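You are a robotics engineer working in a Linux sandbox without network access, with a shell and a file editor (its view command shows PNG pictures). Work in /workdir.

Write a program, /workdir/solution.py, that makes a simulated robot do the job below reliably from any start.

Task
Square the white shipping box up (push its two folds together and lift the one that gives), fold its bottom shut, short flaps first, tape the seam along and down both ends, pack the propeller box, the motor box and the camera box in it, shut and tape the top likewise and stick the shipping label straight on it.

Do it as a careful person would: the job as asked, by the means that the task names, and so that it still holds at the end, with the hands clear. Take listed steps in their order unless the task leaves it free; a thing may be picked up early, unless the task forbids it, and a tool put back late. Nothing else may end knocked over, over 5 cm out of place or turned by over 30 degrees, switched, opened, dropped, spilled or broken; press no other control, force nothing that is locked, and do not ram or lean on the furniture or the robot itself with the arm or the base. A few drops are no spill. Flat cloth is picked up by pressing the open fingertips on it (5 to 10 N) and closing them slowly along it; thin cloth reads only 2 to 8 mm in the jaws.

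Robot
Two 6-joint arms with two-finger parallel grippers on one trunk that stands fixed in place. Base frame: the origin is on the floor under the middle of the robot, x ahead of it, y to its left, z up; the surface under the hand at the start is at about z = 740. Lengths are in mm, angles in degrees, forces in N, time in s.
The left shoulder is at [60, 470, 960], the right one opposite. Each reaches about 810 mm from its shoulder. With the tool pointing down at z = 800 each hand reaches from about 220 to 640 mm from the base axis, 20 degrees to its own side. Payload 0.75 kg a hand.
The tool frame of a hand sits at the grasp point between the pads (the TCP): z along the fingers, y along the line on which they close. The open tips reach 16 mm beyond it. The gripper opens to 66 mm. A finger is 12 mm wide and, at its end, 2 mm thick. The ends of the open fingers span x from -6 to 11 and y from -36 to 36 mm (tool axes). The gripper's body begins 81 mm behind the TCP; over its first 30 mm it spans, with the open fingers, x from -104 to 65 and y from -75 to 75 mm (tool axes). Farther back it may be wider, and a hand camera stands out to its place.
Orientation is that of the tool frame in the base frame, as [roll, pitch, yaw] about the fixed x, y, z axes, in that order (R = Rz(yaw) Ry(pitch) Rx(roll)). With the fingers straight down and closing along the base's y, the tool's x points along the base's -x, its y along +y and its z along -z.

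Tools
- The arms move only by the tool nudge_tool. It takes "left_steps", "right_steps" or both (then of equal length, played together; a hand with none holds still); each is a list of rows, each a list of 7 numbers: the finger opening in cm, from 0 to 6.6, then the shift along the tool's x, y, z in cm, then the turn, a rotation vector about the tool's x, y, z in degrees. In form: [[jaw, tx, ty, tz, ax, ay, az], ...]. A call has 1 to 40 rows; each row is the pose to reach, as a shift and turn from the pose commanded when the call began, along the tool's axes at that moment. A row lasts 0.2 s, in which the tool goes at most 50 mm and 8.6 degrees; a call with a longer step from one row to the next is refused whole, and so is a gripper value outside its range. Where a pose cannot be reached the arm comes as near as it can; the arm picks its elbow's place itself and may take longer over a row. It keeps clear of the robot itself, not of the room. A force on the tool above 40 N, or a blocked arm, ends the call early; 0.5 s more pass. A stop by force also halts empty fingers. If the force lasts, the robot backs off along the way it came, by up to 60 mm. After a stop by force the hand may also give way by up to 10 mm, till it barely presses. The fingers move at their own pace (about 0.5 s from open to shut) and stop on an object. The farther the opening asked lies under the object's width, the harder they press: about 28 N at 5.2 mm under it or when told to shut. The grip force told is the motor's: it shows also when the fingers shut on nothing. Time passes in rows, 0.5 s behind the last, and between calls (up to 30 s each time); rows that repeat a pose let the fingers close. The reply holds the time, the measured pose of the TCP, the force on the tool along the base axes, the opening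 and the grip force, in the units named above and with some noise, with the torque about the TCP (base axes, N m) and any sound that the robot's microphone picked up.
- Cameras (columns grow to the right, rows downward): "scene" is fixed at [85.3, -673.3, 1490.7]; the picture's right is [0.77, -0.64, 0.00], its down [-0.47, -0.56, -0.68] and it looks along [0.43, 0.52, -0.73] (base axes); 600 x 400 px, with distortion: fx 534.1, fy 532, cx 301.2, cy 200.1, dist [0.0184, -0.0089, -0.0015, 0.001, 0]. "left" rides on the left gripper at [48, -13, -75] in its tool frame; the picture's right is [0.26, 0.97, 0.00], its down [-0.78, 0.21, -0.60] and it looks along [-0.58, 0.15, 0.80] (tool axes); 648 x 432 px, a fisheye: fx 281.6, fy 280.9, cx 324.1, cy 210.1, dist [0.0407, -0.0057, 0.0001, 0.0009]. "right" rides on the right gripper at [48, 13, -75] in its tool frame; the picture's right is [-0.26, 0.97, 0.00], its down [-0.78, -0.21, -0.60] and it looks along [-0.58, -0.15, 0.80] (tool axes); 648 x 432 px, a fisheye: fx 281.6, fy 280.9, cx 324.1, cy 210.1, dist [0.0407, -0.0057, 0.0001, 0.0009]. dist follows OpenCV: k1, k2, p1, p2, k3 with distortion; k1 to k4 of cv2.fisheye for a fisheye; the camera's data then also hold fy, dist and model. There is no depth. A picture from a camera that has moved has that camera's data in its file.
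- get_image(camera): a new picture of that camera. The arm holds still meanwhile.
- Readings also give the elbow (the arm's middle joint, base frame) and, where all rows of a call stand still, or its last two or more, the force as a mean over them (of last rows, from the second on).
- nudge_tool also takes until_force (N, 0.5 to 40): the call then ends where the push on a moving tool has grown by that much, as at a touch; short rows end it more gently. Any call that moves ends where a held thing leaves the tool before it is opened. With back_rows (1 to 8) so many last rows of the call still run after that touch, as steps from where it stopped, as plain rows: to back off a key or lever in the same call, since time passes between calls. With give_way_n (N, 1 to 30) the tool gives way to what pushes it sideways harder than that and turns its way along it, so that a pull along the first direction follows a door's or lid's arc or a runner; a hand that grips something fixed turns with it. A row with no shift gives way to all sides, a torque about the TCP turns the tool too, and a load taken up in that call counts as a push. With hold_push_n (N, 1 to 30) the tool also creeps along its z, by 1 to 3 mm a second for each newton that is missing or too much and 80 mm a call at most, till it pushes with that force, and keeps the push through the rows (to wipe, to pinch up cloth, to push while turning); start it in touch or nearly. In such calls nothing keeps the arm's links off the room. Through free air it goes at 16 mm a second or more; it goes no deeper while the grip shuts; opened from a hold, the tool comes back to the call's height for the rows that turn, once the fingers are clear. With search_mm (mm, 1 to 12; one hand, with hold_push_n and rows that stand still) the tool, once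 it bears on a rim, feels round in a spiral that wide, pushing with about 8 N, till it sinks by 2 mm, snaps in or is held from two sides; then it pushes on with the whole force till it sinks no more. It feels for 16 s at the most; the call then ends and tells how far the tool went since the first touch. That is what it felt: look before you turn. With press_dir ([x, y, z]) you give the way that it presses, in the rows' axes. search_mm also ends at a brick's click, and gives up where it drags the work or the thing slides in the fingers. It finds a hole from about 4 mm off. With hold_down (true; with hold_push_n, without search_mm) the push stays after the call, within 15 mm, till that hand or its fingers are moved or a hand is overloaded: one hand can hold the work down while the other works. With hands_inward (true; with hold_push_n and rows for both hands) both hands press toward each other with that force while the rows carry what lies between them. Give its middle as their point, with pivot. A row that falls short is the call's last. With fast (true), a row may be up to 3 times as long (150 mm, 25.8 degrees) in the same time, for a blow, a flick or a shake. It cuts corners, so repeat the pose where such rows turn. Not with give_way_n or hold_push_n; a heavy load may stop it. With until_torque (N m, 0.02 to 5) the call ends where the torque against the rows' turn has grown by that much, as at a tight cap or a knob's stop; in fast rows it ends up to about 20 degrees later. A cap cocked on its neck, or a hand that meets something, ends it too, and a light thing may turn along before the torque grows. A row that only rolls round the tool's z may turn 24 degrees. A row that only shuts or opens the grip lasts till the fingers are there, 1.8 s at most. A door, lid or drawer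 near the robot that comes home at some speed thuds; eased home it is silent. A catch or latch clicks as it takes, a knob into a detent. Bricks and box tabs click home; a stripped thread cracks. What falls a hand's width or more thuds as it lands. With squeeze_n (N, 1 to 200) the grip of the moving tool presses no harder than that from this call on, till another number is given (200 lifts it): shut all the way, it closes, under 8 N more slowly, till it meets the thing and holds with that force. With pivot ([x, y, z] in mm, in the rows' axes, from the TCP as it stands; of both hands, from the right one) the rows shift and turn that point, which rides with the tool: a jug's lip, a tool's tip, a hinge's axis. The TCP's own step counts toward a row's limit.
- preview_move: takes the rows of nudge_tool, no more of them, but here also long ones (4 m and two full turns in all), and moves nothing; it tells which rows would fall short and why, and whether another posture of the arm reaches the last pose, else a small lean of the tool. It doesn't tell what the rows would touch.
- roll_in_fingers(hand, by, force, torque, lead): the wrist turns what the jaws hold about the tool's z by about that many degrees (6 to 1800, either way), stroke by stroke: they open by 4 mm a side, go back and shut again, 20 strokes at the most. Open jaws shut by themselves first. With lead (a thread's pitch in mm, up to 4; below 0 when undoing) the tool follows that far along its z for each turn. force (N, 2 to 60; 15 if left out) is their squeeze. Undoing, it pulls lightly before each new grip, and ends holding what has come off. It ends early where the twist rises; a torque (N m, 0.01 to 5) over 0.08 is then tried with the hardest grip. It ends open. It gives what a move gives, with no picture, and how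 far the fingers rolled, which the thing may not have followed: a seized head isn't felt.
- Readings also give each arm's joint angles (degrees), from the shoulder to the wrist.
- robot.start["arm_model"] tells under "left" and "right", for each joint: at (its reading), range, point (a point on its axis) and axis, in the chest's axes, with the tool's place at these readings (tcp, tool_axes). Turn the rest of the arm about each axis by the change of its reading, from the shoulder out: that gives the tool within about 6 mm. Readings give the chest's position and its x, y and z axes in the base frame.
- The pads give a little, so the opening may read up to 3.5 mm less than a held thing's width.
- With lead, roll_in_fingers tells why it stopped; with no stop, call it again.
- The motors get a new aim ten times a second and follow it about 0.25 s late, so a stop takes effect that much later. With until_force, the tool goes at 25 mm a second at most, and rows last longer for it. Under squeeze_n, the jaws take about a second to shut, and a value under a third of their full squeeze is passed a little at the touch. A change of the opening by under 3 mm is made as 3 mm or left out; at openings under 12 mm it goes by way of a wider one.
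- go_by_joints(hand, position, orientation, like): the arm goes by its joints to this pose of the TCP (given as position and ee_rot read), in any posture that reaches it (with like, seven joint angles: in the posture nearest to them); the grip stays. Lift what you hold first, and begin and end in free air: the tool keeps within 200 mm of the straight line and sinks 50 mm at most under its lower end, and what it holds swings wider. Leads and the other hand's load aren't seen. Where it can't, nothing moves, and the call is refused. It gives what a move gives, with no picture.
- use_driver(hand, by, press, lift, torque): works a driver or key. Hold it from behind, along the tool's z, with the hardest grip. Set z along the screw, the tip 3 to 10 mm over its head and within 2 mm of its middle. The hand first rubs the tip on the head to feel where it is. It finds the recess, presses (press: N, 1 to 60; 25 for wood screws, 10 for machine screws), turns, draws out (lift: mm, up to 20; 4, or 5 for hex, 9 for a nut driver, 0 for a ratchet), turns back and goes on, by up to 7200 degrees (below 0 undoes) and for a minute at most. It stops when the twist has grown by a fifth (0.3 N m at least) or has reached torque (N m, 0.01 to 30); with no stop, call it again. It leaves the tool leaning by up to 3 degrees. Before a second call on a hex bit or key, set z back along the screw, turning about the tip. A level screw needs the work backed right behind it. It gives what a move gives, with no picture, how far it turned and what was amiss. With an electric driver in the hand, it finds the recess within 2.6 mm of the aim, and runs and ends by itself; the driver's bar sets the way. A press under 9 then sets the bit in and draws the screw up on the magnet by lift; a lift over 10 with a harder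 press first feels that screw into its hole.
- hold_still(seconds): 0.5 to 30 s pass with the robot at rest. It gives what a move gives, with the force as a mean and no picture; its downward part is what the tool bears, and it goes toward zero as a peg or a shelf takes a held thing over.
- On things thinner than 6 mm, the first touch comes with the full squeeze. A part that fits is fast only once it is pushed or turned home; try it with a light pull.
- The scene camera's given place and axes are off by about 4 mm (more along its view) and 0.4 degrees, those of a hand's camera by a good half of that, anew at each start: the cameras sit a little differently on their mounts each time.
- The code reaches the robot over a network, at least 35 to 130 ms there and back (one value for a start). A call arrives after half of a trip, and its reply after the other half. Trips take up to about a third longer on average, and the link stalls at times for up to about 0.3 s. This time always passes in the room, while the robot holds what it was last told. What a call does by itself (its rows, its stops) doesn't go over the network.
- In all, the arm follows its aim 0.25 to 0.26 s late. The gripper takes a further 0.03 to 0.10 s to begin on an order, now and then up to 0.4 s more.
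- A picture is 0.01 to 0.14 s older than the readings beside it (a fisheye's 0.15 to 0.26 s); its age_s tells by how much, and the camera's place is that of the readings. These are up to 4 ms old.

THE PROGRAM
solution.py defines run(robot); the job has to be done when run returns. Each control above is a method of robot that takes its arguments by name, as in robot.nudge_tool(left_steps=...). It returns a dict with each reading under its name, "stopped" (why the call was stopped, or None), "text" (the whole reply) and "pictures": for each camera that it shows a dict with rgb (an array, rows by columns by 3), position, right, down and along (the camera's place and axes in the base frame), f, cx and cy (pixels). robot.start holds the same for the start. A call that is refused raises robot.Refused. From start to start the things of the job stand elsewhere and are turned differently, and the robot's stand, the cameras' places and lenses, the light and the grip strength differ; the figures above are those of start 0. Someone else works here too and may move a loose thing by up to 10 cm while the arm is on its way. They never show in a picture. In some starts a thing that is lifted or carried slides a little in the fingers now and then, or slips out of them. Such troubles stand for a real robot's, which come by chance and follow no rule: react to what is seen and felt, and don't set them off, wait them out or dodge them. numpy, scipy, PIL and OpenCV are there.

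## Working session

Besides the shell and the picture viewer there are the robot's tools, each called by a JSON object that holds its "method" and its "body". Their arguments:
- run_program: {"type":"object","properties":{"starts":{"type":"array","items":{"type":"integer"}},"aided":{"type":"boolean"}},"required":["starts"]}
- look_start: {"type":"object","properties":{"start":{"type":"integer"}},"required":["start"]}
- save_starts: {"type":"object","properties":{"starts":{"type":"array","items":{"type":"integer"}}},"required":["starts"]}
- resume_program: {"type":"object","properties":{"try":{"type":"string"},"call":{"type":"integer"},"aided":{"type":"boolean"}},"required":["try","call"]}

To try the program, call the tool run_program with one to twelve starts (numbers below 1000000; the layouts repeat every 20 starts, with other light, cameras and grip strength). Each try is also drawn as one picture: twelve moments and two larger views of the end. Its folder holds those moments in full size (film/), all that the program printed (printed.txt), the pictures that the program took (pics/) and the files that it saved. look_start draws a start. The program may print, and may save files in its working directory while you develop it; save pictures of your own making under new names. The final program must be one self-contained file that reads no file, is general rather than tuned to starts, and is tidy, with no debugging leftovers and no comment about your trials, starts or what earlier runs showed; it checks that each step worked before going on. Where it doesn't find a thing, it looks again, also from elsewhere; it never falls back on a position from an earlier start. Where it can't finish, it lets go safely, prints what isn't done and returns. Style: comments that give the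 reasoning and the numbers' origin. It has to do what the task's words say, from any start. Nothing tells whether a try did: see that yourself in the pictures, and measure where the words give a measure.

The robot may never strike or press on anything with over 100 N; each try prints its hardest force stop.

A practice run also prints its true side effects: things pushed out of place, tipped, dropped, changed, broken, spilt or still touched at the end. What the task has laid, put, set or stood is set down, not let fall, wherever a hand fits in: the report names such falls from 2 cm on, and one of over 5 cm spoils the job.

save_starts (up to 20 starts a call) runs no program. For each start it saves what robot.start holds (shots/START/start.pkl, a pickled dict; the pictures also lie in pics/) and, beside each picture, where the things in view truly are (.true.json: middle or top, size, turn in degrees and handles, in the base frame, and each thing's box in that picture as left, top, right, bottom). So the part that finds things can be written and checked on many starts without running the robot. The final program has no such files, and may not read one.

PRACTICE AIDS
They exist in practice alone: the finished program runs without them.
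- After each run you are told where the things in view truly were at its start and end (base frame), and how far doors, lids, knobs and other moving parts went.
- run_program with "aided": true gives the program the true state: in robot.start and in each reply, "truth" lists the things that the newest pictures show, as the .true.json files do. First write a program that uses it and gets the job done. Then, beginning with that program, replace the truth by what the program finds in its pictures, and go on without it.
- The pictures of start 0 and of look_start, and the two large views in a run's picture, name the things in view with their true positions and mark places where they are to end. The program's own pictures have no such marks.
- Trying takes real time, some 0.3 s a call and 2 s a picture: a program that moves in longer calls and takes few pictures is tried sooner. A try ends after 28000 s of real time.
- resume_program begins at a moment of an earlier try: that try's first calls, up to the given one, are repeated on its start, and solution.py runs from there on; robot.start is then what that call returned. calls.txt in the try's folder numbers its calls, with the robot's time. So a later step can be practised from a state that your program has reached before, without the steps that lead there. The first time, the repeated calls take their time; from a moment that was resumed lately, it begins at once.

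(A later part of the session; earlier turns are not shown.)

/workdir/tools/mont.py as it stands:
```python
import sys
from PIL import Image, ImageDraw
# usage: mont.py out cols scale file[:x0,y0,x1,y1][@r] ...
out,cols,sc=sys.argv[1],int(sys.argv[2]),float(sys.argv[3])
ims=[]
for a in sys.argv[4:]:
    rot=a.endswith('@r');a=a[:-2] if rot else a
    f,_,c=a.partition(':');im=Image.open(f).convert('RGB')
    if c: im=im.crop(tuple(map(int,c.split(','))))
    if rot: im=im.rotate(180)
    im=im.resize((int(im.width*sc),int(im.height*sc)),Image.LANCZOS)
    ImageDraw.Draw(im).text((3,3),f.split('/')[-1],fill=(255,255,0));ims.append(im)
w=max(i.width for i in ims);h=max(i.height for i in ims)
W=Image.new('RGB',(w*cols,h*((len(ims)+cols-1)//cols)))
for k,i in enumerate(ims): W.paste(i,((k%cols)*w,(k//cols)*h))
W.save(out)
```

{"method": "run_program", "body": {"starts": [230,231,232,233,234,235,236,237,238,239]}}

```text
start 230: the program ran to its end; ended at 1389 s after 773 calls; force stops 0; side effects: none; picture: runs/189_start230/film.png
truly, at the start (base frame, mm): white shipping box middle [383.0, -180.0, 742.0], turned -90.0 degrees; propeller box middle [393.0, 55.0, 755.0], turned -88.0 degrees; white shipping box inside top [338.0, -180.0, 818.0], turned -90.0 degrees; motor box middle [300.0, 5.0, 760.0], turned -86.0 degrees; camera box middle [284.0, 125.0, 757.0], turned -41.0 degrees; shipping label middle [515.0, 85.0, 815.0], turned -90.0 degrees; white shipping box left wall middle [383.0, -145.0, 748.0], turned to 2.0 degrees (shut 90.0, open 0.0); white shipping box front bottom flap middle [294.0, -180.0, 742.0], turned to 0.0 degrees (shut 90.0, open 0.0); white shipping box left bottom flap middle [298.0, -145.0, 748.0],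 turned to 0.0 degrees (shut 90.0, open 0.0); white shipping box back wall middle [383.0, -330.0, 751.0], turned to 178.0 degrees (shut 90.0, open 0.0); white shipping box left top flap middle [468.0, -145.0, 748.0], turned to 0.0 degrees (shut 90.0, open 0.0); white shipping box front top flap middle [472.0, -180.0, 742.0], turned to 0.0 degrees (shut 90.0, open 0.0); white shipping box back bottom flap middle [294.0, -330.0, 751.0], turned to 0.0 degrees (shut 90.0, open 0.0); white shipping box back top flap middle [472.0, -330.0, 751.0], turned to 0.0 degrees (shut 90.0, open 0.0); white shipping box right wall middle [383.0, -365.0, 744.0], turned to 2.0 degrees (shut 90.0, open 0.0); white shipping box right bottom flap middle [298.0, -365.0, 744.0], turned to -0.0 degrees (shut 90.0, open 0.0)
truly, at the end (base frame, mm): white shipping box middle [338.0, -165.0, 792.0], turned 139.0 degrees; shipping label middle [410.0, -83.0, 845.0], turned -130.0 degrees; nose camera middle [282.0, 480.0, 750.0], turned -90.0 degrees; green clip-in battery middle [380.0, 447.0, 754.0], turned -90.0 degrees; blue tape gun middle [419.0, -564.0, 769.0], turned 11.0 degrees; purple flight controller middle [280.0, 550.0, 745.0], turned -90.0 degrees; top plate middle [383.0, 540.0, 747.0], turned -90.0 degrees; white shipping box front top flap middle [363.0, -137.0, 843.0], turned to 90.2 degrees (shut 90.0, open 0.0); white shipping box left top flap middle [441.0, -155.0, 839.0], turned to 90.1 degrees (shut 90.0, open 0.0); speed controller deck middle [325.0, 660.0, 752.0], turned -90.0 degrees; red trainer propeller middle [531.0, 500.0, 750.0], turned 0.0 degrees
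truly, parts that move: white shipping box left wall turns from 90 (shut) to 0 (open) degrees: 2 at the start, 2 to 131 on the way, 87.5 at the end; white shipping box front bottom flap turns from 90 (shut) to 0 (open) degrees: 0 at the start, -1.4 to 90.6 on the way, 90 at the end; white shipping box left bottom flap turns from 90 (shut) to 0 (open) degrees: 0 at the start, -1.3 to 156.8 on the way, 89.7 at the end; white shipping box back wall turns from 90 (shut) to 0 (open) degrees: 178 at the start, 49 to 178 on the way, 92.5 at the end; white shipping box left top flap turns from 90 (shut) to 0 (open) degrees: 0 at the start, -0.2 to 152 on the way, 90.1 at the end; white shipping box front top flap turns from 90 (shut) to 0 (open) degrees: 0 at the start, -67.4 to 90.3 on the way, 90.2 at the end; white shipping box back bottom flap turns from 90 (shut) to 0 (open) degrees: 0 at the start, -1.2 to 90.6 on the way, 90 at the end; white shipping box back top flap turns from 90 (shut) to 0 (open) degrees: 0 at the start, -66.2 to 90.4 on the way, 90.2 at the end
The box is packed, taped and labelled.

start 231: the program ran to its end; ended at 1274 s after 760 calls; force stops 0; side effects: none; picture: runs/189_start231/film.png
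truly, at the start (base frame, mm): white shipping box middle [384.0, -74.0, 742.0], turned -92.0 degrees; propeller box middle [470.0, 111.0, 755.0], turned -1.0 degrees; white shipping box inside top [340.0, -72.0, 818.0], turned -92.0 degrees; motor box middle [461.0, 289.0, 760.0], turned -112.0 degrees; camera box middle [367.0, 239.0, 757.0], turned 75.0 degrees; shipping label middle [556.0, 244.0, 815.0], turned -102.0 degrees; white shipping box left wall middle [386.0, -38.0, 748.0], turned to 2.0 degrees (shut 90.0, open 0.0); white shipping box left bottom flap middle [301.0, -35.0, 748.0], turned to 0.0 degrees (shut 90.0, open 0.0); white shipping box front bottom flap middle [296.0, -70.0, 742.0], turned to 0.0 degrees (shut 90.0, open 0.0); white shipping box back wall middle [378.0, -223.0, 751.0], turned to 178.0 degrees (shut 90.0, open 0.0); white shipping box left top flap middle [471.0, -42.0, 748.0], turned to 0.0 degrees (shut 90.0, open 0.0); white shipping box back bottom flap middle [289.0, -220.0, 751.0], turned to 0.0 degrees (shut 90.0, open 0.0); white shipping box front top flap middle [473.0, -77.0, 742.0], turned to 0.0 degrees (shut 90.0, open 0.0); label feeder middle [582.0, 239.0, 777.0], turned -102.0 degrees; white shipping box back top flap middle [467.0, -227.0, 751.0], turned to 0.0 degrees (shut 90.0, open 0.0); green clip-in battery middle [430.0, 547.0, 754.0], turned -90.0 degrees
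truly, at the end (base frame, mm): white shipping box middle [335.0, -162.0, 793.0], turned 138.0 degrees; shipping label middle [411.0, -85.0, 845.0], turned -132.0 degrees; nose camera middle [332.0, 580.0, 750.0], turned -90.0 degrees; green clip-in battery middle [430.0, 547.0, 754.0], turned -90.0 degrees; white shipping box front top flap middle [361.0, -133.0, 843.0], turned to 90.3 degrees (shut 90.0, open 0.0); purple flight controller middle [330.0, 650.0, 745.0], turned -90.0 degrees; white shipping box left top flap middle [438.0, -152.0, 837.0], turned to 93.2 degrees (shut 90.0, open 0.0); blue tape gun middle [551.0, -450.0, 769.0], turned 3.0 degrees
truly, parts that move: white shipping box left wall turns from 90 (shut) to 0 (open) degrees: 2 at the start, 2 to 130.9 on the way, 87.4 at the end; white shipping box left bottom flap turns from 90 (shut) to 0 (open) degrees: 0 at the start, -0.6 to 151.9 on the way, 89.7 at the end; white shipping box front bottom flap turns from 90 (shut) to 0 (open) degrees: 0 at the start, -1.5 to 90.5 on the way, 90 at the end; white shipping box back wall turns from 90 (shut) to 0 (open) degrees: 178 at the start, 49.1 to 178 on the way, 92.6 at the end; white shipping box left top flap turns from 90 (shut) to 0 (open) degrees: 0 at the start, -0.1 to 154.8 on the way, 93.2 at the end; white shipping box back bottom flap turns from 90 (shut) to 0 (open) degrees: 0 at the start, -1.5 to 90.4 on the way, 90 at the end; white shipping box front top flap turns from 90 (shut) to 0 (open) degrees: 0 at the start, -67.1 to 90.4 on the way, 90.3 at the end; white shipping box back top flap turns from 90 (shut) to 0 (open) degrees: 0 at the start, -62.9 to 90.4 on the way, 90.2 at the end
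While trying to pack the propeller box: the propeller box seems to have been moved.
The box is packed, taped and labelled.

start 232: the program ran to its end; ended at 1375 s after 783 calls; force stops 0; side effects: none; picture: runs/189_start232/film.png
truly, at the start (base frame, mm): white shipping box middle [426.0, -163.0, 742.0], turned -102.0 degrees; propeller box middle [340.0, 55.0, 755.0], turned -86.0 degrees; white shipping box inside top [382.0, -153.0, 818.0], turned -102.0 degrees; motor box middle [247.0, -7.0, 760.0], turned 165.0 degrees; camera box middle [247.0, 118.0, 757.0], turned -103.0 degrees; shipping label middle [432.0, 171.0, 815.0], turned -105.0 degrees; label feeder middle [458.0, 164.0, 777.0], turned -105.0 degrees; white shipping box back wall middle [395.0, -309.0, 751.0], turned to 178.0 degrees (shut 90.0, open 0.0); white shipping box back bottom flap middle [308.0, -291.0, 751.0], turned to 0.0 degrees (shut 90.0, open 0.0); white shipping box right wall middle [388.0, -344.0, 744.0], turned to 2.0 degrees (shut 90.0, open 0.0); white shipping box back top flap middle [482.0, -328.0, 751.0], turned to 0.0 degrees (shut 90.0, open 0.0); white shipping box left bottom flap middle [350.0, -111.0, 748.0], turned to 0.0 degrees (shut 90.0, open 0.0); white shipping box right bottom flap middle [304.0, -326.0, 744.0], turned to -0.0 degrees (shut 90.0, open 0.0); white shipping box left wall middle [433.0, -128.0, 748.0], turned to 2.0 degrees (shut 90.0, open 0.0); white shipping box right top flap middle [471.0, -361.0, 744.0], turned to -0.0 degrees (shut 90.0, open 0.0); white shipping box front bottom flap middle [339.0, -144.0, 742.0], turned to 0.0 degrees (shut 90.0, open 0.0)
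truly, at the end (base frame, mm): white shipping box middle [319.0, -158.0, 793.0], turned 129.0 degrees; shipping label middle [404.0, -91.0, 845.0], turned -141.0 degrees; green clip-in battery middle [330.0, 447.0, 754.0], turned -90.0 degrees; nose camera middle [232.0, 480.0, 750.0], turned -90.0 degrees; blue tape gun middle [408.0, -560.0, 769.0], turned 4.0 degrees; purple flight controller middle [230.0, 550.0, 745.0], turned -90.0 degrees; top plate middle [333.0, 540.0, 747.0], turned -90.0 degrees; red trainer propeller middle [481.0, 500.0, 750.0], turned 0.0 degrees; white shipping box left top flap middle [424.0, -167.0, 839.0], turned to 89.8 degrees (shut 90.0, open 0.0); white shipping box front top flap middle [349.0, -134.0, 843.0], turned to 90.1 degrees (shut 90.0, open 0.0); speed controller deck middle [275.0, 660.0, 752.0], turned -90.0 degrees; white shipping box left wall middle [448.0, -196.0, 792.0], turned to 88.8 degrees (shut 90.0, open 0.0); label feeder middle [458.0, 164.0, 777.0], turned -105.0 degrees
truly, parts that move: white shipping box back wall turns from 90 (shut) to 0 (open) degrees: 178 at the start, 49 to 178 on the way, 91.2 at the end; white shipping box back bottom flap turns from 90 (shut) to 0 (open) degrees: 0 at the start, -1 to 90.5 on the way, 90 at the end; white shipping box right wall turns from 90 (shut) to 0 (open) degrees: 2 at the start, 2 to 131 on the way, 88.8 at the end; white shipping box back top flap turns from 90 (shut) to 0 (open) degrees: 0 at the start, -62.8 to 90.3 on the way, 90.1 at the end; white shipping box left bottom flap turns from 90 (shut) to 0 (open) degrees: 0 at the start, -1.4 to 156.3 on the way, 89.7 at the end; white shipping box right bottom flap turns from 90 (shut) to 0 (open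) degrees: -0 at the start, -0.7 to 154.3 on the way, 89.7 at the end; white shipping box left wall turns from 90 (shut) to 0 (open) degrees: 2 at the start, 2 to 131 on the way, 88.8 at the end; white shipping box right top flap turns from 90 (shut) to 0 (open) degrees: -0 at the start, -1 to 150.7 on the way, 89.8 at the end
While trying to pack the propeller box: the propeller box seems to have been moved.
The box is packed, taped and labelled.

start 233: the program ran to its end; ended at 1303 s after 777 calls; force stops 0; side effects: none; picture: runs/189_start233/film.png
truly, at the start (base frame, mm): propeller box middle [443.0, 55.0, 755.0], turned -88.0 degrees; white shipping box inside top [388.0, -180.0, 818.0], turned -90.0 degrees; motor box middle [368.0, 25.0, 760.0], turned -45.0 degrees; camera box middle [364.0, 189.0, 757.0], turned 174.0 degrees; shipping label middle [565.0, 85.0, 815.0], turned -90.0 degrees; white shipping box back bottom flap middle [344.0, -330.0, 751.0], turned to 0.0 degrees (shut 90.0, open 0.0); white shipping box back wall middle [433.0, -330.0, 751.0], turned to 178.0 degrees (shut 90.0, open 0.0); white shipping box front bottom flap middle [344.0, -180.0, 742.0], turned to 0.0 degrees (shut 90.0, open 0.0); white shipping box right bottom flap middle [348.0, -365.0, 744.0], turned to -0.0 degrees (shut 90.0, open 0.0); white shipping box left bottom flap middle [348.0, -145.0, 748.0], turned to 0.0 degrees (shut 90.0, open 0.0); white shipping box right wall middle [433.0, -365.0, 744.0], turned to 2.0 degrees (shut 90.0, open 0.0); white shipping box left wall middle [433.0, -145.0, 748.0], turned to 2.0 degrees (shut 90.0, open 0.0); white shipping box back top flap middle [522.0, -330.0, 751.0], turned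 to 0.0 degrees (shut 90.0, open 0.0); white shipping box front top flap middle [522.0, -180.0, 742.0], turned to 0.0 degrees (shut 90.0, open 0.0); white shipping box right top flap middle [518.0, -365.0, 744.0], turned to -0.0 degrees (shut 90.0, open 0.0); white shipping box left top flap middle [518.0, -145.0, 748.0], turned to 0.0 degrees (shut 90.0, open 0.0)
truly, at the end (base frame, mm): white shipping box middle [328.0, -165.0, 792.0], turned 136.0 degrees; shipping label middle [403.0, -83.0, 845.0], turned -133.0 degrees; nose camera middle [332.0, 480.0, 750.0], turned -90.0 degrees; purple flight controller middle [330.0, 550.0, 745.0], turned -90.0 degrees; green clip-in battery middle [430.0, 447.0, 754.0], turned -90.0 degrees; blue tape gun middle [466.0, -563.0, 769.0], turned 11.0 degrees; top plate middle [433.0, 540.0, 747.0], turned -90.0 degrees; white shipping box front top flap middle [354.0, -138.0, 843.0], turned to 90.2 degrees (shut 90.0, open 0.0); white shipping box left top flap middle [431.0, -160.0, 839.0], turned to 90.8 degrees (shut 90.0, open 0.0); speed controller deck middle [375.0, 660.0, 752.0], turned -90.0 degrees
truly, parts that move: white shipping box back bottom flap turns from 90 (shut) to 0 (open) degrees: 0 at the start, -1.5 to 90.5 on the way, 90 at the end; white shipping box back wall turns from 90 (shut) to 0 (open) degrees: 178 at the start, 48.2 to 178 on the way, 92.5 at the end; white shipping box front bottom flap turns from 90 (shut) to 0 (open) degrees: 0 at the start, -1.5 to 90.5 on the way, 90 at the end; white shipping box right bottom flap turns from 90 (shut) to 0 (open) degrees: -0 at the start, -0.6 to 153 on the way, 89.8 at the end; white shipping box left bottom flap turns from 90 (shut) to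 0 (open) degrees: 0 at the start, -1.4 to 154.5 on the way, 89.7 at the end; white shipping box right wall turns from 90 (shut) to 0 (open) degrees: 2 at the start, 2 to 131.8 on the way, 87.5 at the end; white shipping box left wall turns from 90 (shut) to 0 (open) degrees: 2 at the start, 2 to 131.8 on the way, 87.5 at the end; white shipping box back top flap turns from 90 (shut) to 0 (open) degrees: 0 at the start, -66.5 to 90.4 on the way, 90.2 at the end
The box is packed, taped and labelled.

start 234: the program ran to its end; ended at 1304 s after 742 calls; force stops 0; side effects: none; picture: runs/189_start234/film.png
truly, at the start (base frame, mm): white shipping box middle [430.0, -138.0, 742.0], turned -109.0 degrees; propeller box middle [443.0, 187.0, 755.0], turned -87.0 degrees; white shipping box inside top [388.0, -123.0, 818.0], turned -109.0 degrees; motor box middle [370.0, 142.0, 760.0], turned -103.0 degrees; camera box middle [352.0, 234.0, 757.0], turned -54.0 degrees; shipping label middle [584.0, 155.0, 815.0], turned -101.0 degrees; white shipping box left bottom flap middle [362.0, -77.0, 748.0], turned to 0.0 degrees (shut 90.0, open 0.0); white shipping box front bottom flap middle [347.0, -109.0, 742.0], turned to 0.0 degrees (shut 90.0, open 0.0); white shipping box back bottom flap middle [297.0, -250.0, 751.0], turned to 0.0 degrees (shut 90.0, open 0.0); white shipping box left wall middle [442.0, -105.0, 748.0], turned to 2.0 degrees (shut 90.0, open 0.0); white shipping box back wall middle [381.0, -280.0, 751.0], turned to 178.0 degrees (shut 90.0, open 0.0); label feeder middle [609.0, 150.0, 777.0], turned -101.0 degrees; white shipping box left top flap middle [522.0, -133.0, 748.0], turned to 0.0 degrees (shut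 90.0, open 0.0); white shipping box front top flap middle [514.0, -168.0, 742.0], turned to 0.0 degrees (shut 90.0, open 0.0); white shipping box back top flap middle [465.0, -309.0, 751.0], turned to 0.0 degrees (shut 90.0, open 0.0); green clip-in battery middle [430.0, 547.0, 754.0], turned -90.0 degrees
truly, at the end (base frame, mm): white shipping box middle [327.0, -167.0, 793.0], turned 137.0 degrees; shipping label middle [405.0, -87.0, 845.0], turned -132.0 degrees; nose camera middle [332.0, 580.0, 750.0], turned -90.0 degrees; blue tape gun middle [480.0, -511.0, 769.0], turned -4.0 degrees; green clip-in battery middle [430.0, 547.0, 754.0], turned -90.0 degrees; white shipping box front top flap middle [354.0, -139.0, 843.0], turned to 90.2 degrees (shut 90.0, open 0.0); white shipping box left top flap middle [431.0, -161.0, 839.0], turned to 89.9 degrees (shut 90.0, open 0.0); purple flight controller middle [330.0, 650.0, 745.0], turned -90.0 degrees
truly, parts that move: white shipping box left bottom flap turns from 90 (shut) to 0 (open) degrees: 0 at the start, -1.2 to 151.9 on the way, 89.7 at the end; white shipping box front bottom flap turns from 90 (shut) to 0 (open) degrees: 0 at the start, -1.5 to 90.3 on the way, 90 at the end; white shipping box back bottom flap turns from 90 (shut) to 0 (open) degrees: 0 at the start, -2.6 to 90.3 on the way, 90 at the end; white shipping box left wall turns from 90 (shut) to 0 (open) degrees: 2 at the start, 2 to 132 on the way, 87.9 at the end; white shipping box back wall turns from 90 (shut) to 0 (open) degrees: 178 at the start, 48 to 178 on the way, 92.1 at the end; white shipping box left top flap turns from 90 (shut) to 0 (open) degrees: 0 at the start, -1.5 to 153.4 on the way, 89.9 at the end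; white shipping box front top flap turns from 90 (shut) to 0 (open) degrees: 0 at the start, -66.4 to 90.3 on the way, 90.2 at the end; white shipping box back top flap turns from 90 (shut) to 0 (open) degrees: 0 at the start, -61 to 90.3 on the way, 90.2 at the end
The box is packed, taped and labelled.

start 235: the program ran to its end; ended at 1294 s after 747 calls; force stops 0; side effects: none; picture: runs/189_start235/film.png
truly, at the start (base frame, mm): white shipping box middle [363.0, -177.0, 742.0], turned -84.0 degrees; propeller box middle [348.0, 50.0, 755.0], turned -148.0 degrees; white shipping box inside top [318.0, -181.0, 818.0], turned -84.0 degrees; motor box middle [378.0, 251.0, 760.0], turned 81.0 degrees; camera box middle [276.0, 218.0, 757.0], turned 157.0 degrees; shipping label middle [519.0, 150.0, 815.0], turned -69.0 degrees; white shipping box left wall middle [359.0, -142.0, 748.0], turned to 2.0 degrees (shut 90.0, open 0.0); white shipping box left top flap middle [444.0, -134.0, 748.0], turned to 0.0 degrees (shut 90.0, open 0.0); white shipping box front top flap middle [451.0, -168.0, 742.0], turned to 0.0 degrees (shut 90.0, open 0.0); white shipping box left bottom flap middle [275.0, -150.0, 748.0], turned to 0.0 degrees (shut 90.0, open 0.0); white shipping box front bottom flap middle [274.0, -186.0, 742.0], turned to 0.0 degrees (shut 90.0, open 0.0); white shipping box back wall middle [377.0, -326.0, 751.0], turned to 178.0 degrees (shut 90.0, open 0.0); white shipping box back top flap middle [466.0, -317.0, 751.0], turned to 0.0 degrees (shut 90.0, open 0.0); white shipping box back bottom flap middle [289.0, -335.0, 751.0], turned to 0.0 degrees (shut 90.0, open 0.0); white shipping box right wall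 middle [381.0, -361.0, 744.0], turned to 2.0 degrees (shut 90.0, open 0.0); white shipping box right top flap middle [465.0, -353.0, 744.0], turned to -0.0 degrees (shut 90.0, open 0.0)
truly, at the end (base frame, mm): white shipping box middle [346.0, -155.0, 792.0], turned 137.0 degrees; shipping label middle [420.0, -75.0, 845.0], turned -133.0 degrees; nose camera middle [282.0, 530.0, 750.0], turned -90.0 degrees; green clip-in battery middle [380.0, 497.0, 754.0], turned -90.0 degrees; purple flight controller middle [280.0, 600.0, 745.0], turned -90.0 degrees; blue tape gun middle [489.0, -486.0, 769.0], turned 5.0 degrees; top plate middle [383.0, 590.0, 747.0], turned -90.0 degrees; white shipping box front top flap middle [372.0, -127.0, 843.0], turned to 90.2 degrees (shut 90.0, open 0.0); white shipping box left top flap middle [450.0, -147.0, 839.0], turned to 89.9 degrees (shut 90.0, open 0.0); red trainer propeller middle [531.0, 550.0, 750.0], turned 0.0 degrees
truly, parts that move: white shipping box left wall turns from 90 (shut) to 0 (open) degrees: 2 at the start, 2 to 131 on the way, 88.2 at the end; white shipping box left top flap turns from 90 (shut) to 0 (open) degrees: 0 at the start, 0 to 144.5 on the way, 89.9 at the end; white shipping box front top flap turns from 90 (shut) to 0 (open) degrees: 0 at the start, -64.8 to 90.4 on the way, 90.2 at the end; white shipping box left bottom flap turns from 90 (shut) to 0 (open) degrees: 0 at the start, -0.5 to 155.7 on the way, 89.7 at the end; white shipping box front bottom flap turns from 90 (shut) to 0 (open) degrees: 0 at the start, -1.5 to 90.6 on the way, 90 at the end; white shipping box back wall turns from 90 (shut) to 0 (open) degrees: 178 at the start, 49 to 178 on the way, 91.8 at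 the end; white shipping box back top flap turns from 90 (shut) to 0 (open) degrees: 0 at the start, -62.1 to 90.4 on the way, 90.2 at the end; white shipping box back bottom flap turns from 90 (shut) to 0 (open) degrees: 0 at the start, -1.5 to 90.6 on the way, 90 at the end
The box is packed, taped and labelled.

start 236: the program ran to its end; ended at 1353 s after 813 calls; force stops 0; side effects: none; picture: runs/189_start236/film.png
truly, at the start (base frame, mm): white shipping box middle [268.0, -135.0, 742.0], turned -85.0 degrees; propeller box middle [319.0, 203.0, 755.0], turned 20.0 degrees; white shipping box inside top [224.0, -139.0, 818.0], turned -85.0 degrees; motor box middle [366.0, 47.0, 760.0], turned -63.0 degrees; camera box middle [246.0, 84.0, 757.0], turned -117.0 degrees; shipping label middle [539.0, 61.0, 815.0], turned -104.0 degrees; white shipping box front top flap middle [356.0, -126.0, 742.0], turned to 0.0 degrees (shut 90.0, open 0.0); white shipping box back top flap middle [371.0, -275.0, 751.0], turned to 0.0 degrees (shut 90.0, open 0.0); white shipping box left top flap middle [349.0, -91.0, 748.0], turned to 0.0 degrees (shut 90.0, open 0.0); white shipping box back wall middle [282.0, -284.0, 751.0], turned to 178.0 degrees (shut 90.0, open 0.0); white shipping box left wall middle [265.0, -100.0, 748.0], turned to 2.0 degrees (shut 90.0, open 0.0); white shipping box front bottom flap middle [179.0, -143.0, 742.0], turned to 0.0 degrees (shut 90.0, open 0.0); white shipping box left bottom flap middle [180.0, -108.0, 748.0], turned to 0.0 degrees (shut 90.0, open 0.0); white shipping box back bottom flap middle [194.0, -292.0, 751.0], turned to 0.0 degrees (shut 90.0, open 0.0); label feeder middle [564.0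, 54.0, 777.0], turned -104.0 degrees; leaflet middle [674.0, -310.0, 873.0], turned -87.0 degrees
truly, at the end (base frame, mm): white shipping box middle [326.0, -153.0, 793.0], turned 125.0 degrees; shipping label middle [415.0, -89.0, 845.0], turned -143.0 degrees; green clip-in battery middle [330.0, 447.0, 754.0], turned -90.0 degrees; nose camera middle [232.0, 480.0, 750.0], turned -90.0 degrees; blue tape gun middle [365.0, -604.0, 769.0], turned 6.0 degrees; purple flight controller middle [230.0, 550.0, 745.0], turned -90.0 degrees; top plate middle [333.0, 540.0, 747.0], turned -90.0 degrees; red trainer propeller middle [481.0, 500.0, 750.0], turned 0.0 degrees; white shipping box left top flap middle [428.0, -167.0, 839.0], turned to 90.8 degrees (shut 90.0, open 0.0); white shipping box front top flap middle [357.0, -131.0, 843.0], turned to 90.2 degrees (shut 90.0, open 0.0); speed controller deck middle [275.0, 660.0, 752.0], turned -90.0 degrees; white shipping box left wall middle [451.0, -197.0, 792.0], turned to 87.4 degrees (shut 90.0, open 0.0)
truly, parts that move: white shipping box front top flap turns from 90 (shut) to 0 (open) degrees: 0 at the start, -66.2 to 90.4 on the way, 90.2 at the end; white shipping box back top flap turns from 90 (shut) to 0 (open) degrees: 0 at the start, -63.5 to 90.3 on the way, 90.1 at the end; white shipping box left top flap turns from 90 (shut) to 0 (open) degrees: 0 at the start, -0.6 to 154.9 on the way, 90.8 at the end; white shipping box back wall turns from 90 (shut) to 0 (open) degrees: 178 at the start, 48.4 to 178 on the way, 92.6 at the end; white shipping box left wall turns from 90 (shut) to 0 (open) degrees: 2 at the start, 2 to 131.6 on the way, 87.4 at the end; white shipping box front bottom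 flap turns from 90 (shut) to 0 (open) degrees: 0 at the start, -1.5 to 90.5 on the way, 90 at the end; white shipping box left bottom flap turns from 90 (shut) to 0 (open) degrees: 0 at the start, -1.3 to 154.3 on the way, 89.7 at the end; white shipping box back bottom flap turns from 90 (shut) to 0 (open) degrees: 0 at the start, -1.5 to 90.4 on the way, 90 at the end
While trying to tape the top: the tape gun has left the fingers.
The box is packed, taped and labelled.

start 237: the program ran to its end; ended at 1383 s after 801 calls; force stops 0; side effects: none; picture: runs/189_start237/film.png
truly, at the start (base frame, mm): white shipping box middle [424.0, -123.0, 742.0], turned -94.0 degrees; propeller box middle [468.0, 99.0, 755.0], turned -77.0 degrees; white shipping box inside top [379.0, -120.0, 818.0], turned -94.0 degrees; motor box middle [343.0, 87.0, 760.0], turned 97.0 degrees; camera box middle [447.0, 239.0, 757.0], turned 53.0 degrees; shipping label middle [559.0, 136.0, 815.0], turned -85.0 degrees; white shipping box front bottom flap middle [335.0, -117.0, 742.0], turned to 0.0 degrees (shut 90.0, open 0.0); white shipping box left bottom flap middle [341.0, -83.0, 748.0], turned to 0.0 degrees (shut 90.0, open 0.0); white shipping box back bottom flap middle [326.0, -267.0, 751.0], turned to 0.0 degrees (shut 90.0, open 0.0); white shipping box left wall middle [426.0, -88.0, 748.0], turned to 2.0 degrees (shut 90.0, open 0.0); white shipping box back wall middle [415.0, -273.0, 751.0], turned to 178.0 degrees (shut 90.0, open 0.0); white shipping box right bottom flap middle [328.0, -302.0, 744.0], turned to -0.0 degrees (shut 90.0, open 0.0); white shipping box right wall middle [412.0, -308.0, 744.0], turned to 2.0 degrees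 (shut 90.0, open 0.0); label feeder middle [585.0, 138.0, 777.0], turned -85.0 degrees; white shipping box left top flap middle [511.0, -93.0, 748.0], turned to 0.0 degrees (shut 90.0, open 0.0); white shipping box front top flap middle [513.0, -129.0, 742.0], turned to 0.0 degrees (shut 90.0, open 0.0)
truly, at the end (base frame, mm): white shipping box middle [339.0, -169.0, 793.0], turned 140.0 degrees; shipping label middle [412.0, -87.0, 845.0], turned -129.0 degrees; nose camera middle [332.0, 530.0, 750.0], turned -90.0 degrees; blue tape gun middle [456.0, -497.0, 769.0], turned 10.0 degrees; green clip-in battery middle [430.0, 497.0, 754.0], turned -90.0 degrees; purple flight controller middle [330.0, 600.0, 745.0], turned -90.0 degrees; white shipping box front top flap middle [363.0, -140.0, 843.0], turned to 90.2 degrees (shut 90.0, open 0.0); white shipping box left top flap middle [441.0, -157.0, 839.0], turned to 89.9 degrees (shut 90.0, open 0.0); top plate middle [433.0, 590.0, 747.0], turned -90.0 degrees
truly, parts that move: white shipping box front bottom flap turns from 90 (shut) to 0 (open) degrees: 0 at the start, -0.8 to 90.3 on the way, 89.9 at the end; white shipping box left bottom flap turns from 90 (shut) to 0 (open) degrees: 0 at the start, -0.5 to 155.9 on the way, 89.7 at the end; white shipping box back bottom flap turns from 90 (shut) to 0 (open) degrees: 0 at the start, -1.2 to 90.4 on the way, 90 at the end; white shipping box left wall turns from 90 (shut) to 0 (open) degrees: 2 at the start, 2 to 130.9 on the way, 87.4 at the end; white shipping box back wall turns from 90 (shut) to 0 (open) degrees: 178 at the start, 49.1 to 178 on the way, 92.5 at the end; white shipping box right bottom flap turns from 90 (shut) to 0 (open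) degrees: -0 at the start, -0.2 to 153.2 on the way, 89.8 at the end; white shipping box right wall turns from 90 (shut) to 0 (open) degrees: 2 at the start, 2 to 130.9 on the way, 87.5 at the end; white shipping box left top flap turns from 90 (shut) to 0 (open) degrees: 0 at the start, -0.4 to 152.1 on the way, 89.9 at the end
The box is packed, taped and labelled.

start 238: the program ran to its end; ended at 1514 s after 840 calls; force stops 0; side effects: none; picture: runs/189_start238/film.png
truly, at the start (base frame, mm): white shipping box middle [330.0, -228.0, 742.0], turned -108.0 degrees; propeller box middle [343.0, -44.0, 755.0], turned 21.0 degrees; white shipping box inside top [287.0, -214.0, 818.0], turned -108.0 degrees; motor box middle [221.0, -29.0, 760.0], turned 99.0 degrees; camera box middle [371.0, 141.0, 757.0], turned 17.0 degrees; shipping label middle [495.0, 66.0, 815.0], turned -55.0 degrees; label feeder middle [516.0, 81.0, 777.0], turned -55.0 degrees; white shipping box left bottom flap middle [259.0, -168.0, 748.0], turned to 0.0 degrees (shut 90.0, open 0.0); white shipping box left wall middle [340.0, -194.0, 748.0], turned to 2.0 degrees (shut 90.0, open 0.0); white shipping box back top flap middle [368.0, -398.0, 751.0], turned to 0.0 degrees (shut 90.0, open 0.0); white shipping box front top flap middle [414.0, -255.0, 742.0], turned to 0.0 degrees (shut 90.0, open 0.0); white shipping box left top flap middle [421.0, -221.0, 748.0], turned to 0.0 degrees (shut 90.0, open 0.0); white shipping box back wall middle [284.0, -371.0, 751.0], turned to 178.0 degrees (shut 90.0, open 0.0); white shipping box front bottom flap middle [245.0, -201.0, 742.0], turned to 0.0 degrees (shut 90.0, open 0.0); leaflet middle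 [667.0, -277.0, 873.0], turned -104.0 degrees; white shipping box back bottom flap middle [199.0, -343.0, 751.0], turned to 0.0 degrees (shut 90.0, open 0.0)
truly, at the end (base frame, mm): white shipping box middle [352.0, -204.0, 793.0], turned 126.0 degrees; shipping label middle [438.0, -139.0, 845.0], turned -145.0 degrees; green clip-in battery middle [330.0, 447.0, 754.0], turned -90.0 degrees; nose camera middle [231.0, 480.0, 750.0], turned -90.0 degrees; purple flight controller middle [230.0, 550.0, 745.0], turned -90.0 degrees; top plate middle [333.0, 540.0, 747.0], turned -90.0 degrees; blue tape gun middle [430.0, -590.0, 769.0], turned 0.0 degrees; white shipping box front top flap middle [384.0, -182.0, 843.0], turned to 90.2 degrees (shut 90.0, open 0.0); white shipping box left top flap middle [455.0, -218.0, 838.0], turned to 91.9 degrees (shut 90.0, open 0.0); red trainer propeller middle [481.0, 500.0, 750.0], turned 0.0 degrees; white shipping box left wall middle [478.0, -248.0, 793.0], turned to 87.4 degrees (shut 90.0, open 0.0); speed controller deck middle [275.0, 660.0, 752.0], turned -90.0 degrees
truly, parts that move: white shipping box left bottom flap turns from 90 (shut) to 0 (open) degrees: 0 at the start, -2.9 to 155.5 on the way, 89.7 at the end; white shipping box left wall turns from 90 (shut) to 0 (open) degrees: 2 at the start, 2 to 131.5 on the way, 87.4 at the end; white shipping box back top flap turns from 90 (shut) to 0 (open) degrees: 0 at the start, -66.6 to 90.4 on the way, 90.1 at the end; white shipping box front top flap turns from 90 (shut) to 0 (open) degrees: 0 at the start, -67.5 to 90.4 on the way, 90.2 at the end; white shipping box left top flap turns from 90 (shut) to 0 (open) degrees: 0 at the start, -0.6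 to 155.3 on the way, 91.9 at the end; white shipping box back wall turns from 90 (shut) to 0 (open) degrees: 178 at the start, 48.5 to 178 on the way, 92.6 at the end; white shipping box front bottom flap turns from 90 (shut) to 0 (open) degrees: 0 at the start, -1.5 to 90.4 on the way, 89.9 at the end; white shipping box back bottom flap turns from 90 (shut) to 0 (open) degrees: 0 at the start, -1.5 to 90.4 on the way, 90 at the end
While trying to tape the top: the tape gun has left the fingers.
The box is packed, taped and labelled.

start 239: the program ran to its end; ended at 1221 s after 706 calls; force stops 0; side effects: parcel right top is still touched; picture: runs/189_start239/film.png
truly, at the start (base frame, mm): white shipping box middle [488.0, -228.0, 742.0], turned -82.0 degrees; propeller box middle [526.0, 59.0, 755.0], turned 62.0 degrees; white shipping box inside top [444.0, -234.0, 818.0], turned -82.0 degrees; motor box middle [366.0, -2.0, 760.0], turned -138.0 degrees; camera box middle [384.0, 172.0, 757.0], turned 84.0 degrees; shipping label middle [635.0, 107.0, 815.0], turned -82.0 degrees; white shipping box back bottom flap middle [422.0, -389.0, 751.0], turned to 0.0 degrees (shut 90.0, open 0.0); white shipping box back wall middle [510.0, -376.0, 751.0], turned to 178.0 degrees (shut 90.0, open 0.0); white shipping box front bottom flap middle [401.0, -240.0, 742.0], turned to 0.0 degrees (shut 90.0, open 0.0); white shipping box left bottom flap middle [399.0, -205.0, 748.0], turned to 0.0 degrees (shut 90.0, open 0.0); white shipping box left wall middle [483.0, -193.0, 748.0], turned to 2.0 degrees (shut 90.0, open 0.0); speed controller deck middle [425.0, 660.0, 752.0], turned -90.0 degrees; white shipping box back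 top flap middle [598.0, -363.0, 751.0], turned to 0.0 degrees (shut 90.0, open 0.0); gold thumb nut middle [375.0, 781.0, 747.0], turned -90.0 degrees; purple flight controller middle [380.0, 550.0, 745.0], turned -90.0 degrees; white shipping box front top flap middle [576.0, -215.0, 742.0], turned to 0.0 degrees (shut 90.0, open 0.0)
truly, at the end (base frame, mm): white shipping box middle [296.0, -75.0, 792.0], turned 177.0 degrees; propeller box middle [504.0, 280.0, 755.0], turned 0.0 degrees; motor box middle [374.0, 281.0, 760.0], turned -90.0 degrees; camera box middle [493.0, 200.0, 757.0], turned 0.0 degrees; shipping label middle [635.0, 107.0, 815.0], turned -82.0 degrees; nose camera middle [382.0, 480.0, 750.0], turned -90.0 degrees; white shipping box back top flap middle [283.0, 97.0, 873.0], turned to -27.8 degrees (shut 90.0, open 0.0); purple flight controller middle [380.0, 550.0, 745.0], turned -90.0 degrees; green clip-in battery middle [480.0, 447.0, 754.0], turned -90.0 degrees; white shipping box front top flap middle [280.0, -89.0, 876.0], turned to -23.1 degrees (shut 90.0, open 0.0); top plate middle [483.0, 540.0, 747.0], turned -90.0 degrees; white shipping box back wall middle [297.0, 79.0, 790.0], turned to 92.6 degrees (shut 90.0, open 0.0); blue tape gun middle [475.0, -698.0, 769.0], turned 10.0 degrees
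truly, parts that move: white shipping box back bottom flap turns from 90 (shut) to 0 (open) degrees: 0 at the start, -2.1 to 90.3 on the way, 89.4 at the end; white shipping box back wall turns from 90 (shut) to 0 (open) degrees: 178 at the start, 48.4 to 178 on the way, 92.6 at the end; white shipping box front bottom flap turns from 90 (shut) to 0 (open) degrees: 0 at the start, 0 to 90.3 on the way, 89.7 at the end; white shipping box left bottom flap turns from 90 (shut) to 0 (open) degrees: 0 at the start, -0.9 to 154.6 on the way, 89.7 at the end; white shipping box left wall turns from 90 (shut) to 0 (open) degrees: 2 at the start, 2 to 131.6 on the way, 87.4 at the end; white shipping box back top flap turns from 90 (shut) to 0 (open) degrees: 0 at the start, -64.5 to 2.4 on the way, -27.8 at the end; white shipping box front top flap turns from 90 (shut) to 0 (open) degrees: 0 at the start, -63.6 to 3.5 on the way, -23.1 at the end; white shipping box left top flap turns from 90 (shut) to 0 (open) degrees: 0 at the start, -0.3 to 1 on the way, 0.8 at the end
While trying to pack the propeller box: the shipping box seems to have been moved.
While trying to pack the propeller box: the shipping box seems to have been moved.
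Giving up: cannot find the shipping box. Not done: pack the propeller box; pack the motor box; pack the camera box; fold the top's short flaps; fold the top's long flaps; tape the top; stick the label on; put the tape gun back.
```

View /workdir/runs/189_start239/film.png

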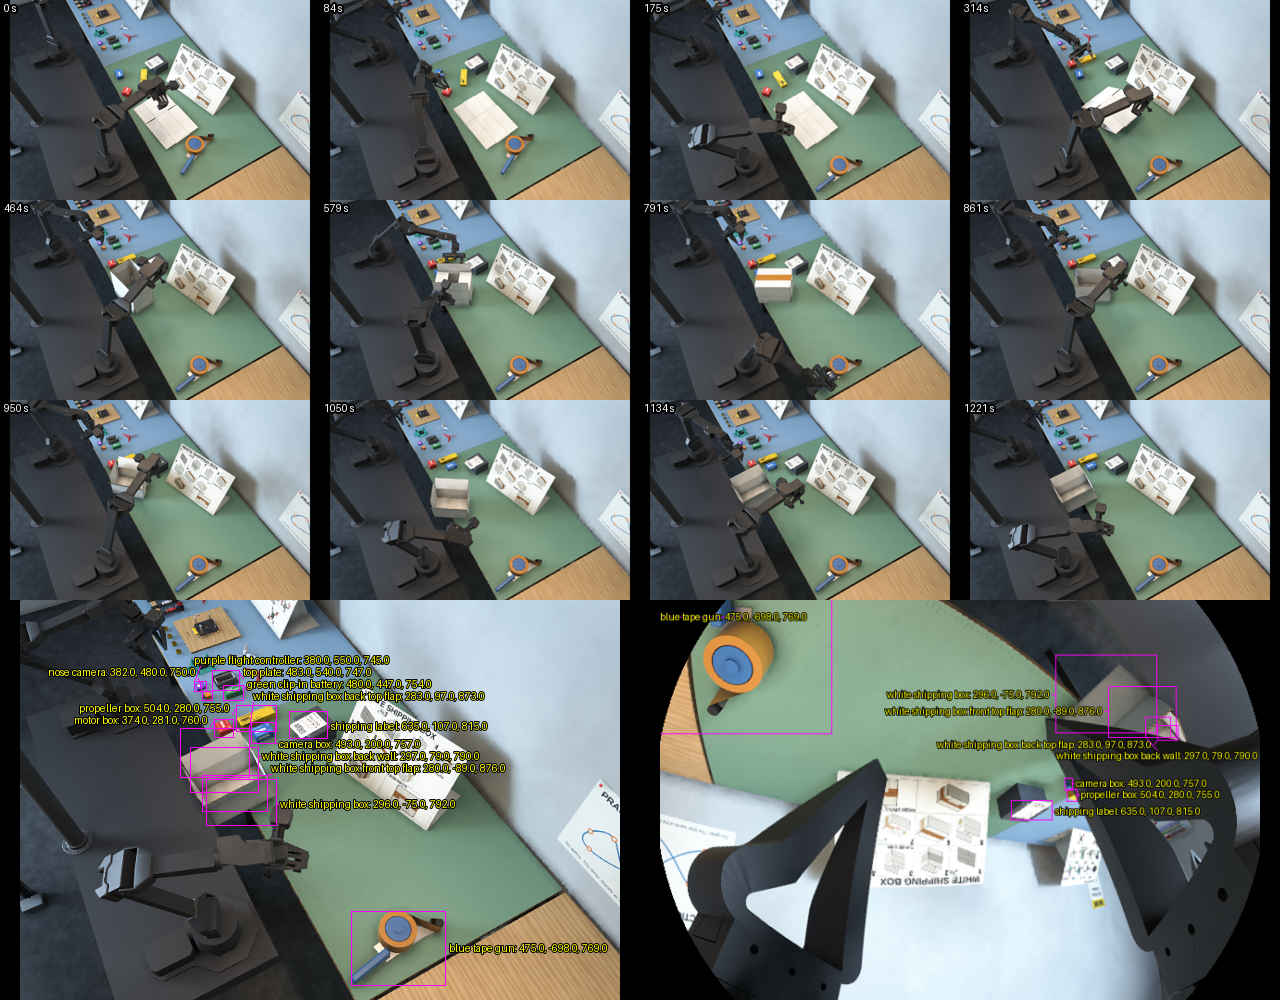

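```bash
cd /workdir; ls runs/189_start239/pics | grep png | sort -n | awk -F_ '$1>440' | tr '\n' ' '; echo; awk '$1>470 && $1<640' runs/189_start239/calls.txt | awk '{printf "%s:%s:%s ", $1,$2,substr($4,1,2)}'; ls runs/189_start239/film
```

```text
444_right.png 480_right.png 483_right.png 498_scene.png 499_left.png 500_right.png 503_scene.png 504_left.png 505_right.png 508_scene.png 509_left.png 510_right.png 514_left.png 515_right.png 516_scene.png 546_scene.png 547_left.png 548_right.png 551_left.png 554_left.png 562_left.png 564_left.png 566_left.png 580_left.png 581_right.png 582_scene.png 596_scene.png 597_left.png 598_right.png 601_left.png 602_right.png 603_scene.png 613_scene.png 614_left.png 615_right.png 619_left.png 625_left.png 630_left.png 632_left.png 634_left.png 635_scene.png 636_left.png 638_left.png 648_scene.png 649_left.png 650_right.png 654_left.png 656_left.png 658_left.png 660_left.png 662_left.png 664_left.png 666_left.png 668_left.png 670_left.png 672_left.png 675_right.png 677_right.png 680_right.png 682_right.png 684_right.png 686_right.png 688_right.png 690_right.png 692_right.png 694_scene.png 698_left.png 699_right.png 700_scene.png 705_scene.png 706_left.png 707_right.png 711_left.png 713_left.png 715_left.png 717_left.png 719_left.png 721_left.png 723_left.png 725_left.png 727_left.png 729_left.png 732_right.png 734_right.png 736_right.png 739_right.png 741_right.png 743_right.png 745_right.png 747_scene.png 
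471:804.7:ge 472:806.4:nu 473:812.8:nu 474:817.1:nu 475:817.2:ge 476:817.2:ge 477:817.3:ge 478:818.2:nu 479:819.0:nu 480:819.9:nu 481:820.6:nu 482:821.4:nu 483:823.2:nu 484:824.5:nu 485:825.5:nu 486:826.5:nu 487:827.8:nu 488:829.0:nu 489:830.2:nu 490:831.4:nu 491:832.5:nu 492:833.7:nu 493:834.6:nu 494:835.6:nu 495:836.6:nu 496:838.2:nu 497:840.0:nu 498:841.3:nu 499:842.5:nu 500:844.1:nu 501:845.6:nu 502:847.4:nu 503:853.8:nu 504:858.7:nu 505:860.7:nu 506:860.7:ge 507:860.8:ge 508:860.9:ge 509:865.6:nu 510:870.8:nu 511:870.9:ge 512:872.3:nu 513:873.1:nu 514:873.1:ge 515:875.0:nu 516:875.8:nu 517:876.5:nu 518:877.3:nu 519:878.0:nu 520:878.8:nu 521:880.2:nu 522:880.2:ge 523:882.5:nu 524:882.5:ge 525:887.0:nu 526:887.0:ge 527:888.5:nu 528:889.2:nu 529:890.0:nu 530:890.9:nu 531:891.6:nu 532:893.2:nu 533:894.6:nu 534:895.9:nu 535:897.9:nu 536:899.3:nu 537:902.6:nu 538:906.8:nu 539:906.9:ge 540:907.0:ge 541:907.0:ge 542:907.9:nu 543:908.7:nu 544:909.5:nu 545:911.2:nu 546:912.6:nu 547:913.8:nu 548:916.0:nu 549:917.5:nu 550:918.9:nu 551:920.5:nu 552:924.7:nu 553:927.5:nu 554:928.9:nu 555:928.9:ge 556:929.0:ge 557:929.1:ge 558:931.8:nu 559:934.0:nu 560:934.0:ge 561:934.1:ge 562:934.2:ge 563:935.1:nu 564:936.7:nu 565:937.8:nu 566:940.0:nu 567:942.2:nu 568:944.4:nu 569:945.5:nu 570:947.5:nu 571:949.7:nu 572:949.7:ge 573:949.8:ge 574:949.9:ge 575:954.7:nu 576:956.0:nu 577:959.8:nu 578:959.9:ge 579:961.5:nu 580:962.3:nu 581:963.0:nu 582:963.8:nu 583:964.6:nu 584:964.6:ge 585:966.5:nu 586:967.3:nu 587:968.0:nu 588:969.4:nu 589:969.4:ge 590:971.7:nu 591:971.7:ge 592:975.8:nu 593:975.8:ge 594:975.9:ge 595:976.1:ge 596:980.5:nu 597:980.6:ge 598:981.9:nu 599:982.7:nu 600:984.3:nu 601:985.6:nu 602:987.0:nu 603:989.0:nu 604:992.8:nu 605:996.0:nu 606:997.2:nu 607:997.2:ge 608:997.3:ge 609:997.4:ge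 610:1001.6:nu 611:1003.6:nu 612:1006.4:nu 613:1006.4:ge 614:1008.2:nu 615:1008.3:ge 616:1012.4:nu 617:1012.4:ge 618:1014.8:nu 619:1014.9:ge 620:1018.7:nu 621:1018.8:ge 622:1023.2:nu 623:1023.3:ge 624:1028.9:nu 625:1029.0:ge 626:1031.8:nu 627:1031.8:ge 628:1034.2:nu 629:1034.3:ge 630:1038.5:nu 631:1038.6:ge 632:1041.6:nu 633:1044.2:nu 634:1044.3:ge 635:1046.9:nu 636:1047.0:ge 637:1050.0:nu 638:1050.1:ge 639:1056.1:nu 00_0s.png
01_84s.png
02_175s.png
03_314s.png
04_464s.png
05_579s.png
06_791s.png
07_861s.png
08_950s.png
09_1050s.png
10_1134s.png
11_1221s.png
```

```bash
cd /workdir; rm -f v/p.png; P=runs/189_start239/pics; python3 tools/mont.py v/p.png 4 0.66 $P/613_scene.png $P/614_left.png $P/615_right.png $P/632_left.png $P/634_left.png $P/635_scene.png $P/636_left.png $P/638_left.png $P/648_scene.png $P/649_left.png $P/650_right.png $P/694_scene.png $P/698_left.png $P/699_right.png $P/700_scene.png $P/705_scene.png $P/706_left.png $P/707_right.png $P/747_scene.png; awk '$1>=640' runs/189_start239/calls.txt | awk '{printf "%s:%s:%s ", $1,$2,substr($4,1,2)}'
```

```text
640:1056.2:ge 641:1059.0:nu 642:1059.0:ge 643:1065.1:nu 644:1065.1:ge 645:1068.3:nu 646:1068.4:ge 647:1072.0:nu 648:1072.1:ge 649:1077.4:nu 650:1077.5:ge 651:1084.3:nu 652:1084.4:ge 653:1115.6:nu 654:1118.9:nu 655:1123.6:nu 656:1123.7:ge 657:1123.8:ge 658:1123.8:ge 659:1125.4:nu 660:1128.0:nu 661:1132.6:nu 662:1134.0:nu 663:1134.0:ge 664:1134.2:ge 665:1134.2:ge 666:1137.5:nu 667:1140.3:nu 668:1143.1:nu 669:1143.2:ge 670:1145.0:nu 671:1145.1:ge 672:1149.1:nu 673:1149.2:ge 674:1151.6:nu 675:1151.6:ge 676:1155.2:nu 677:1155.3:ge 678:1159.7:nu 679:1159.7:ge 680:1162.9:nu 681:1163.1:ge 682:1170.7:nu 683:1170.8:ge 684:1173.2:nu 685:1173.2:ge 686:1177.5:nu 687:1177.5:ge 688:1180.6:nu 689:1183.2:nu 690:1183.3:ge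 691:1185.9:nu 692:1186.0:ge 693:1189.0:nu 694:1189.1:ge 695:1195.1:nu 696:1195.2:ge 697:1198.0:nu 698:1198.0:ge 699:1206.0:nu 700:1206.1:ge 701:1210.5:nu 702:1210.6:ge 703:1217.8:nu 704:1217.8:ge 705:1220.5:nu 706:1221.4:nu 
```

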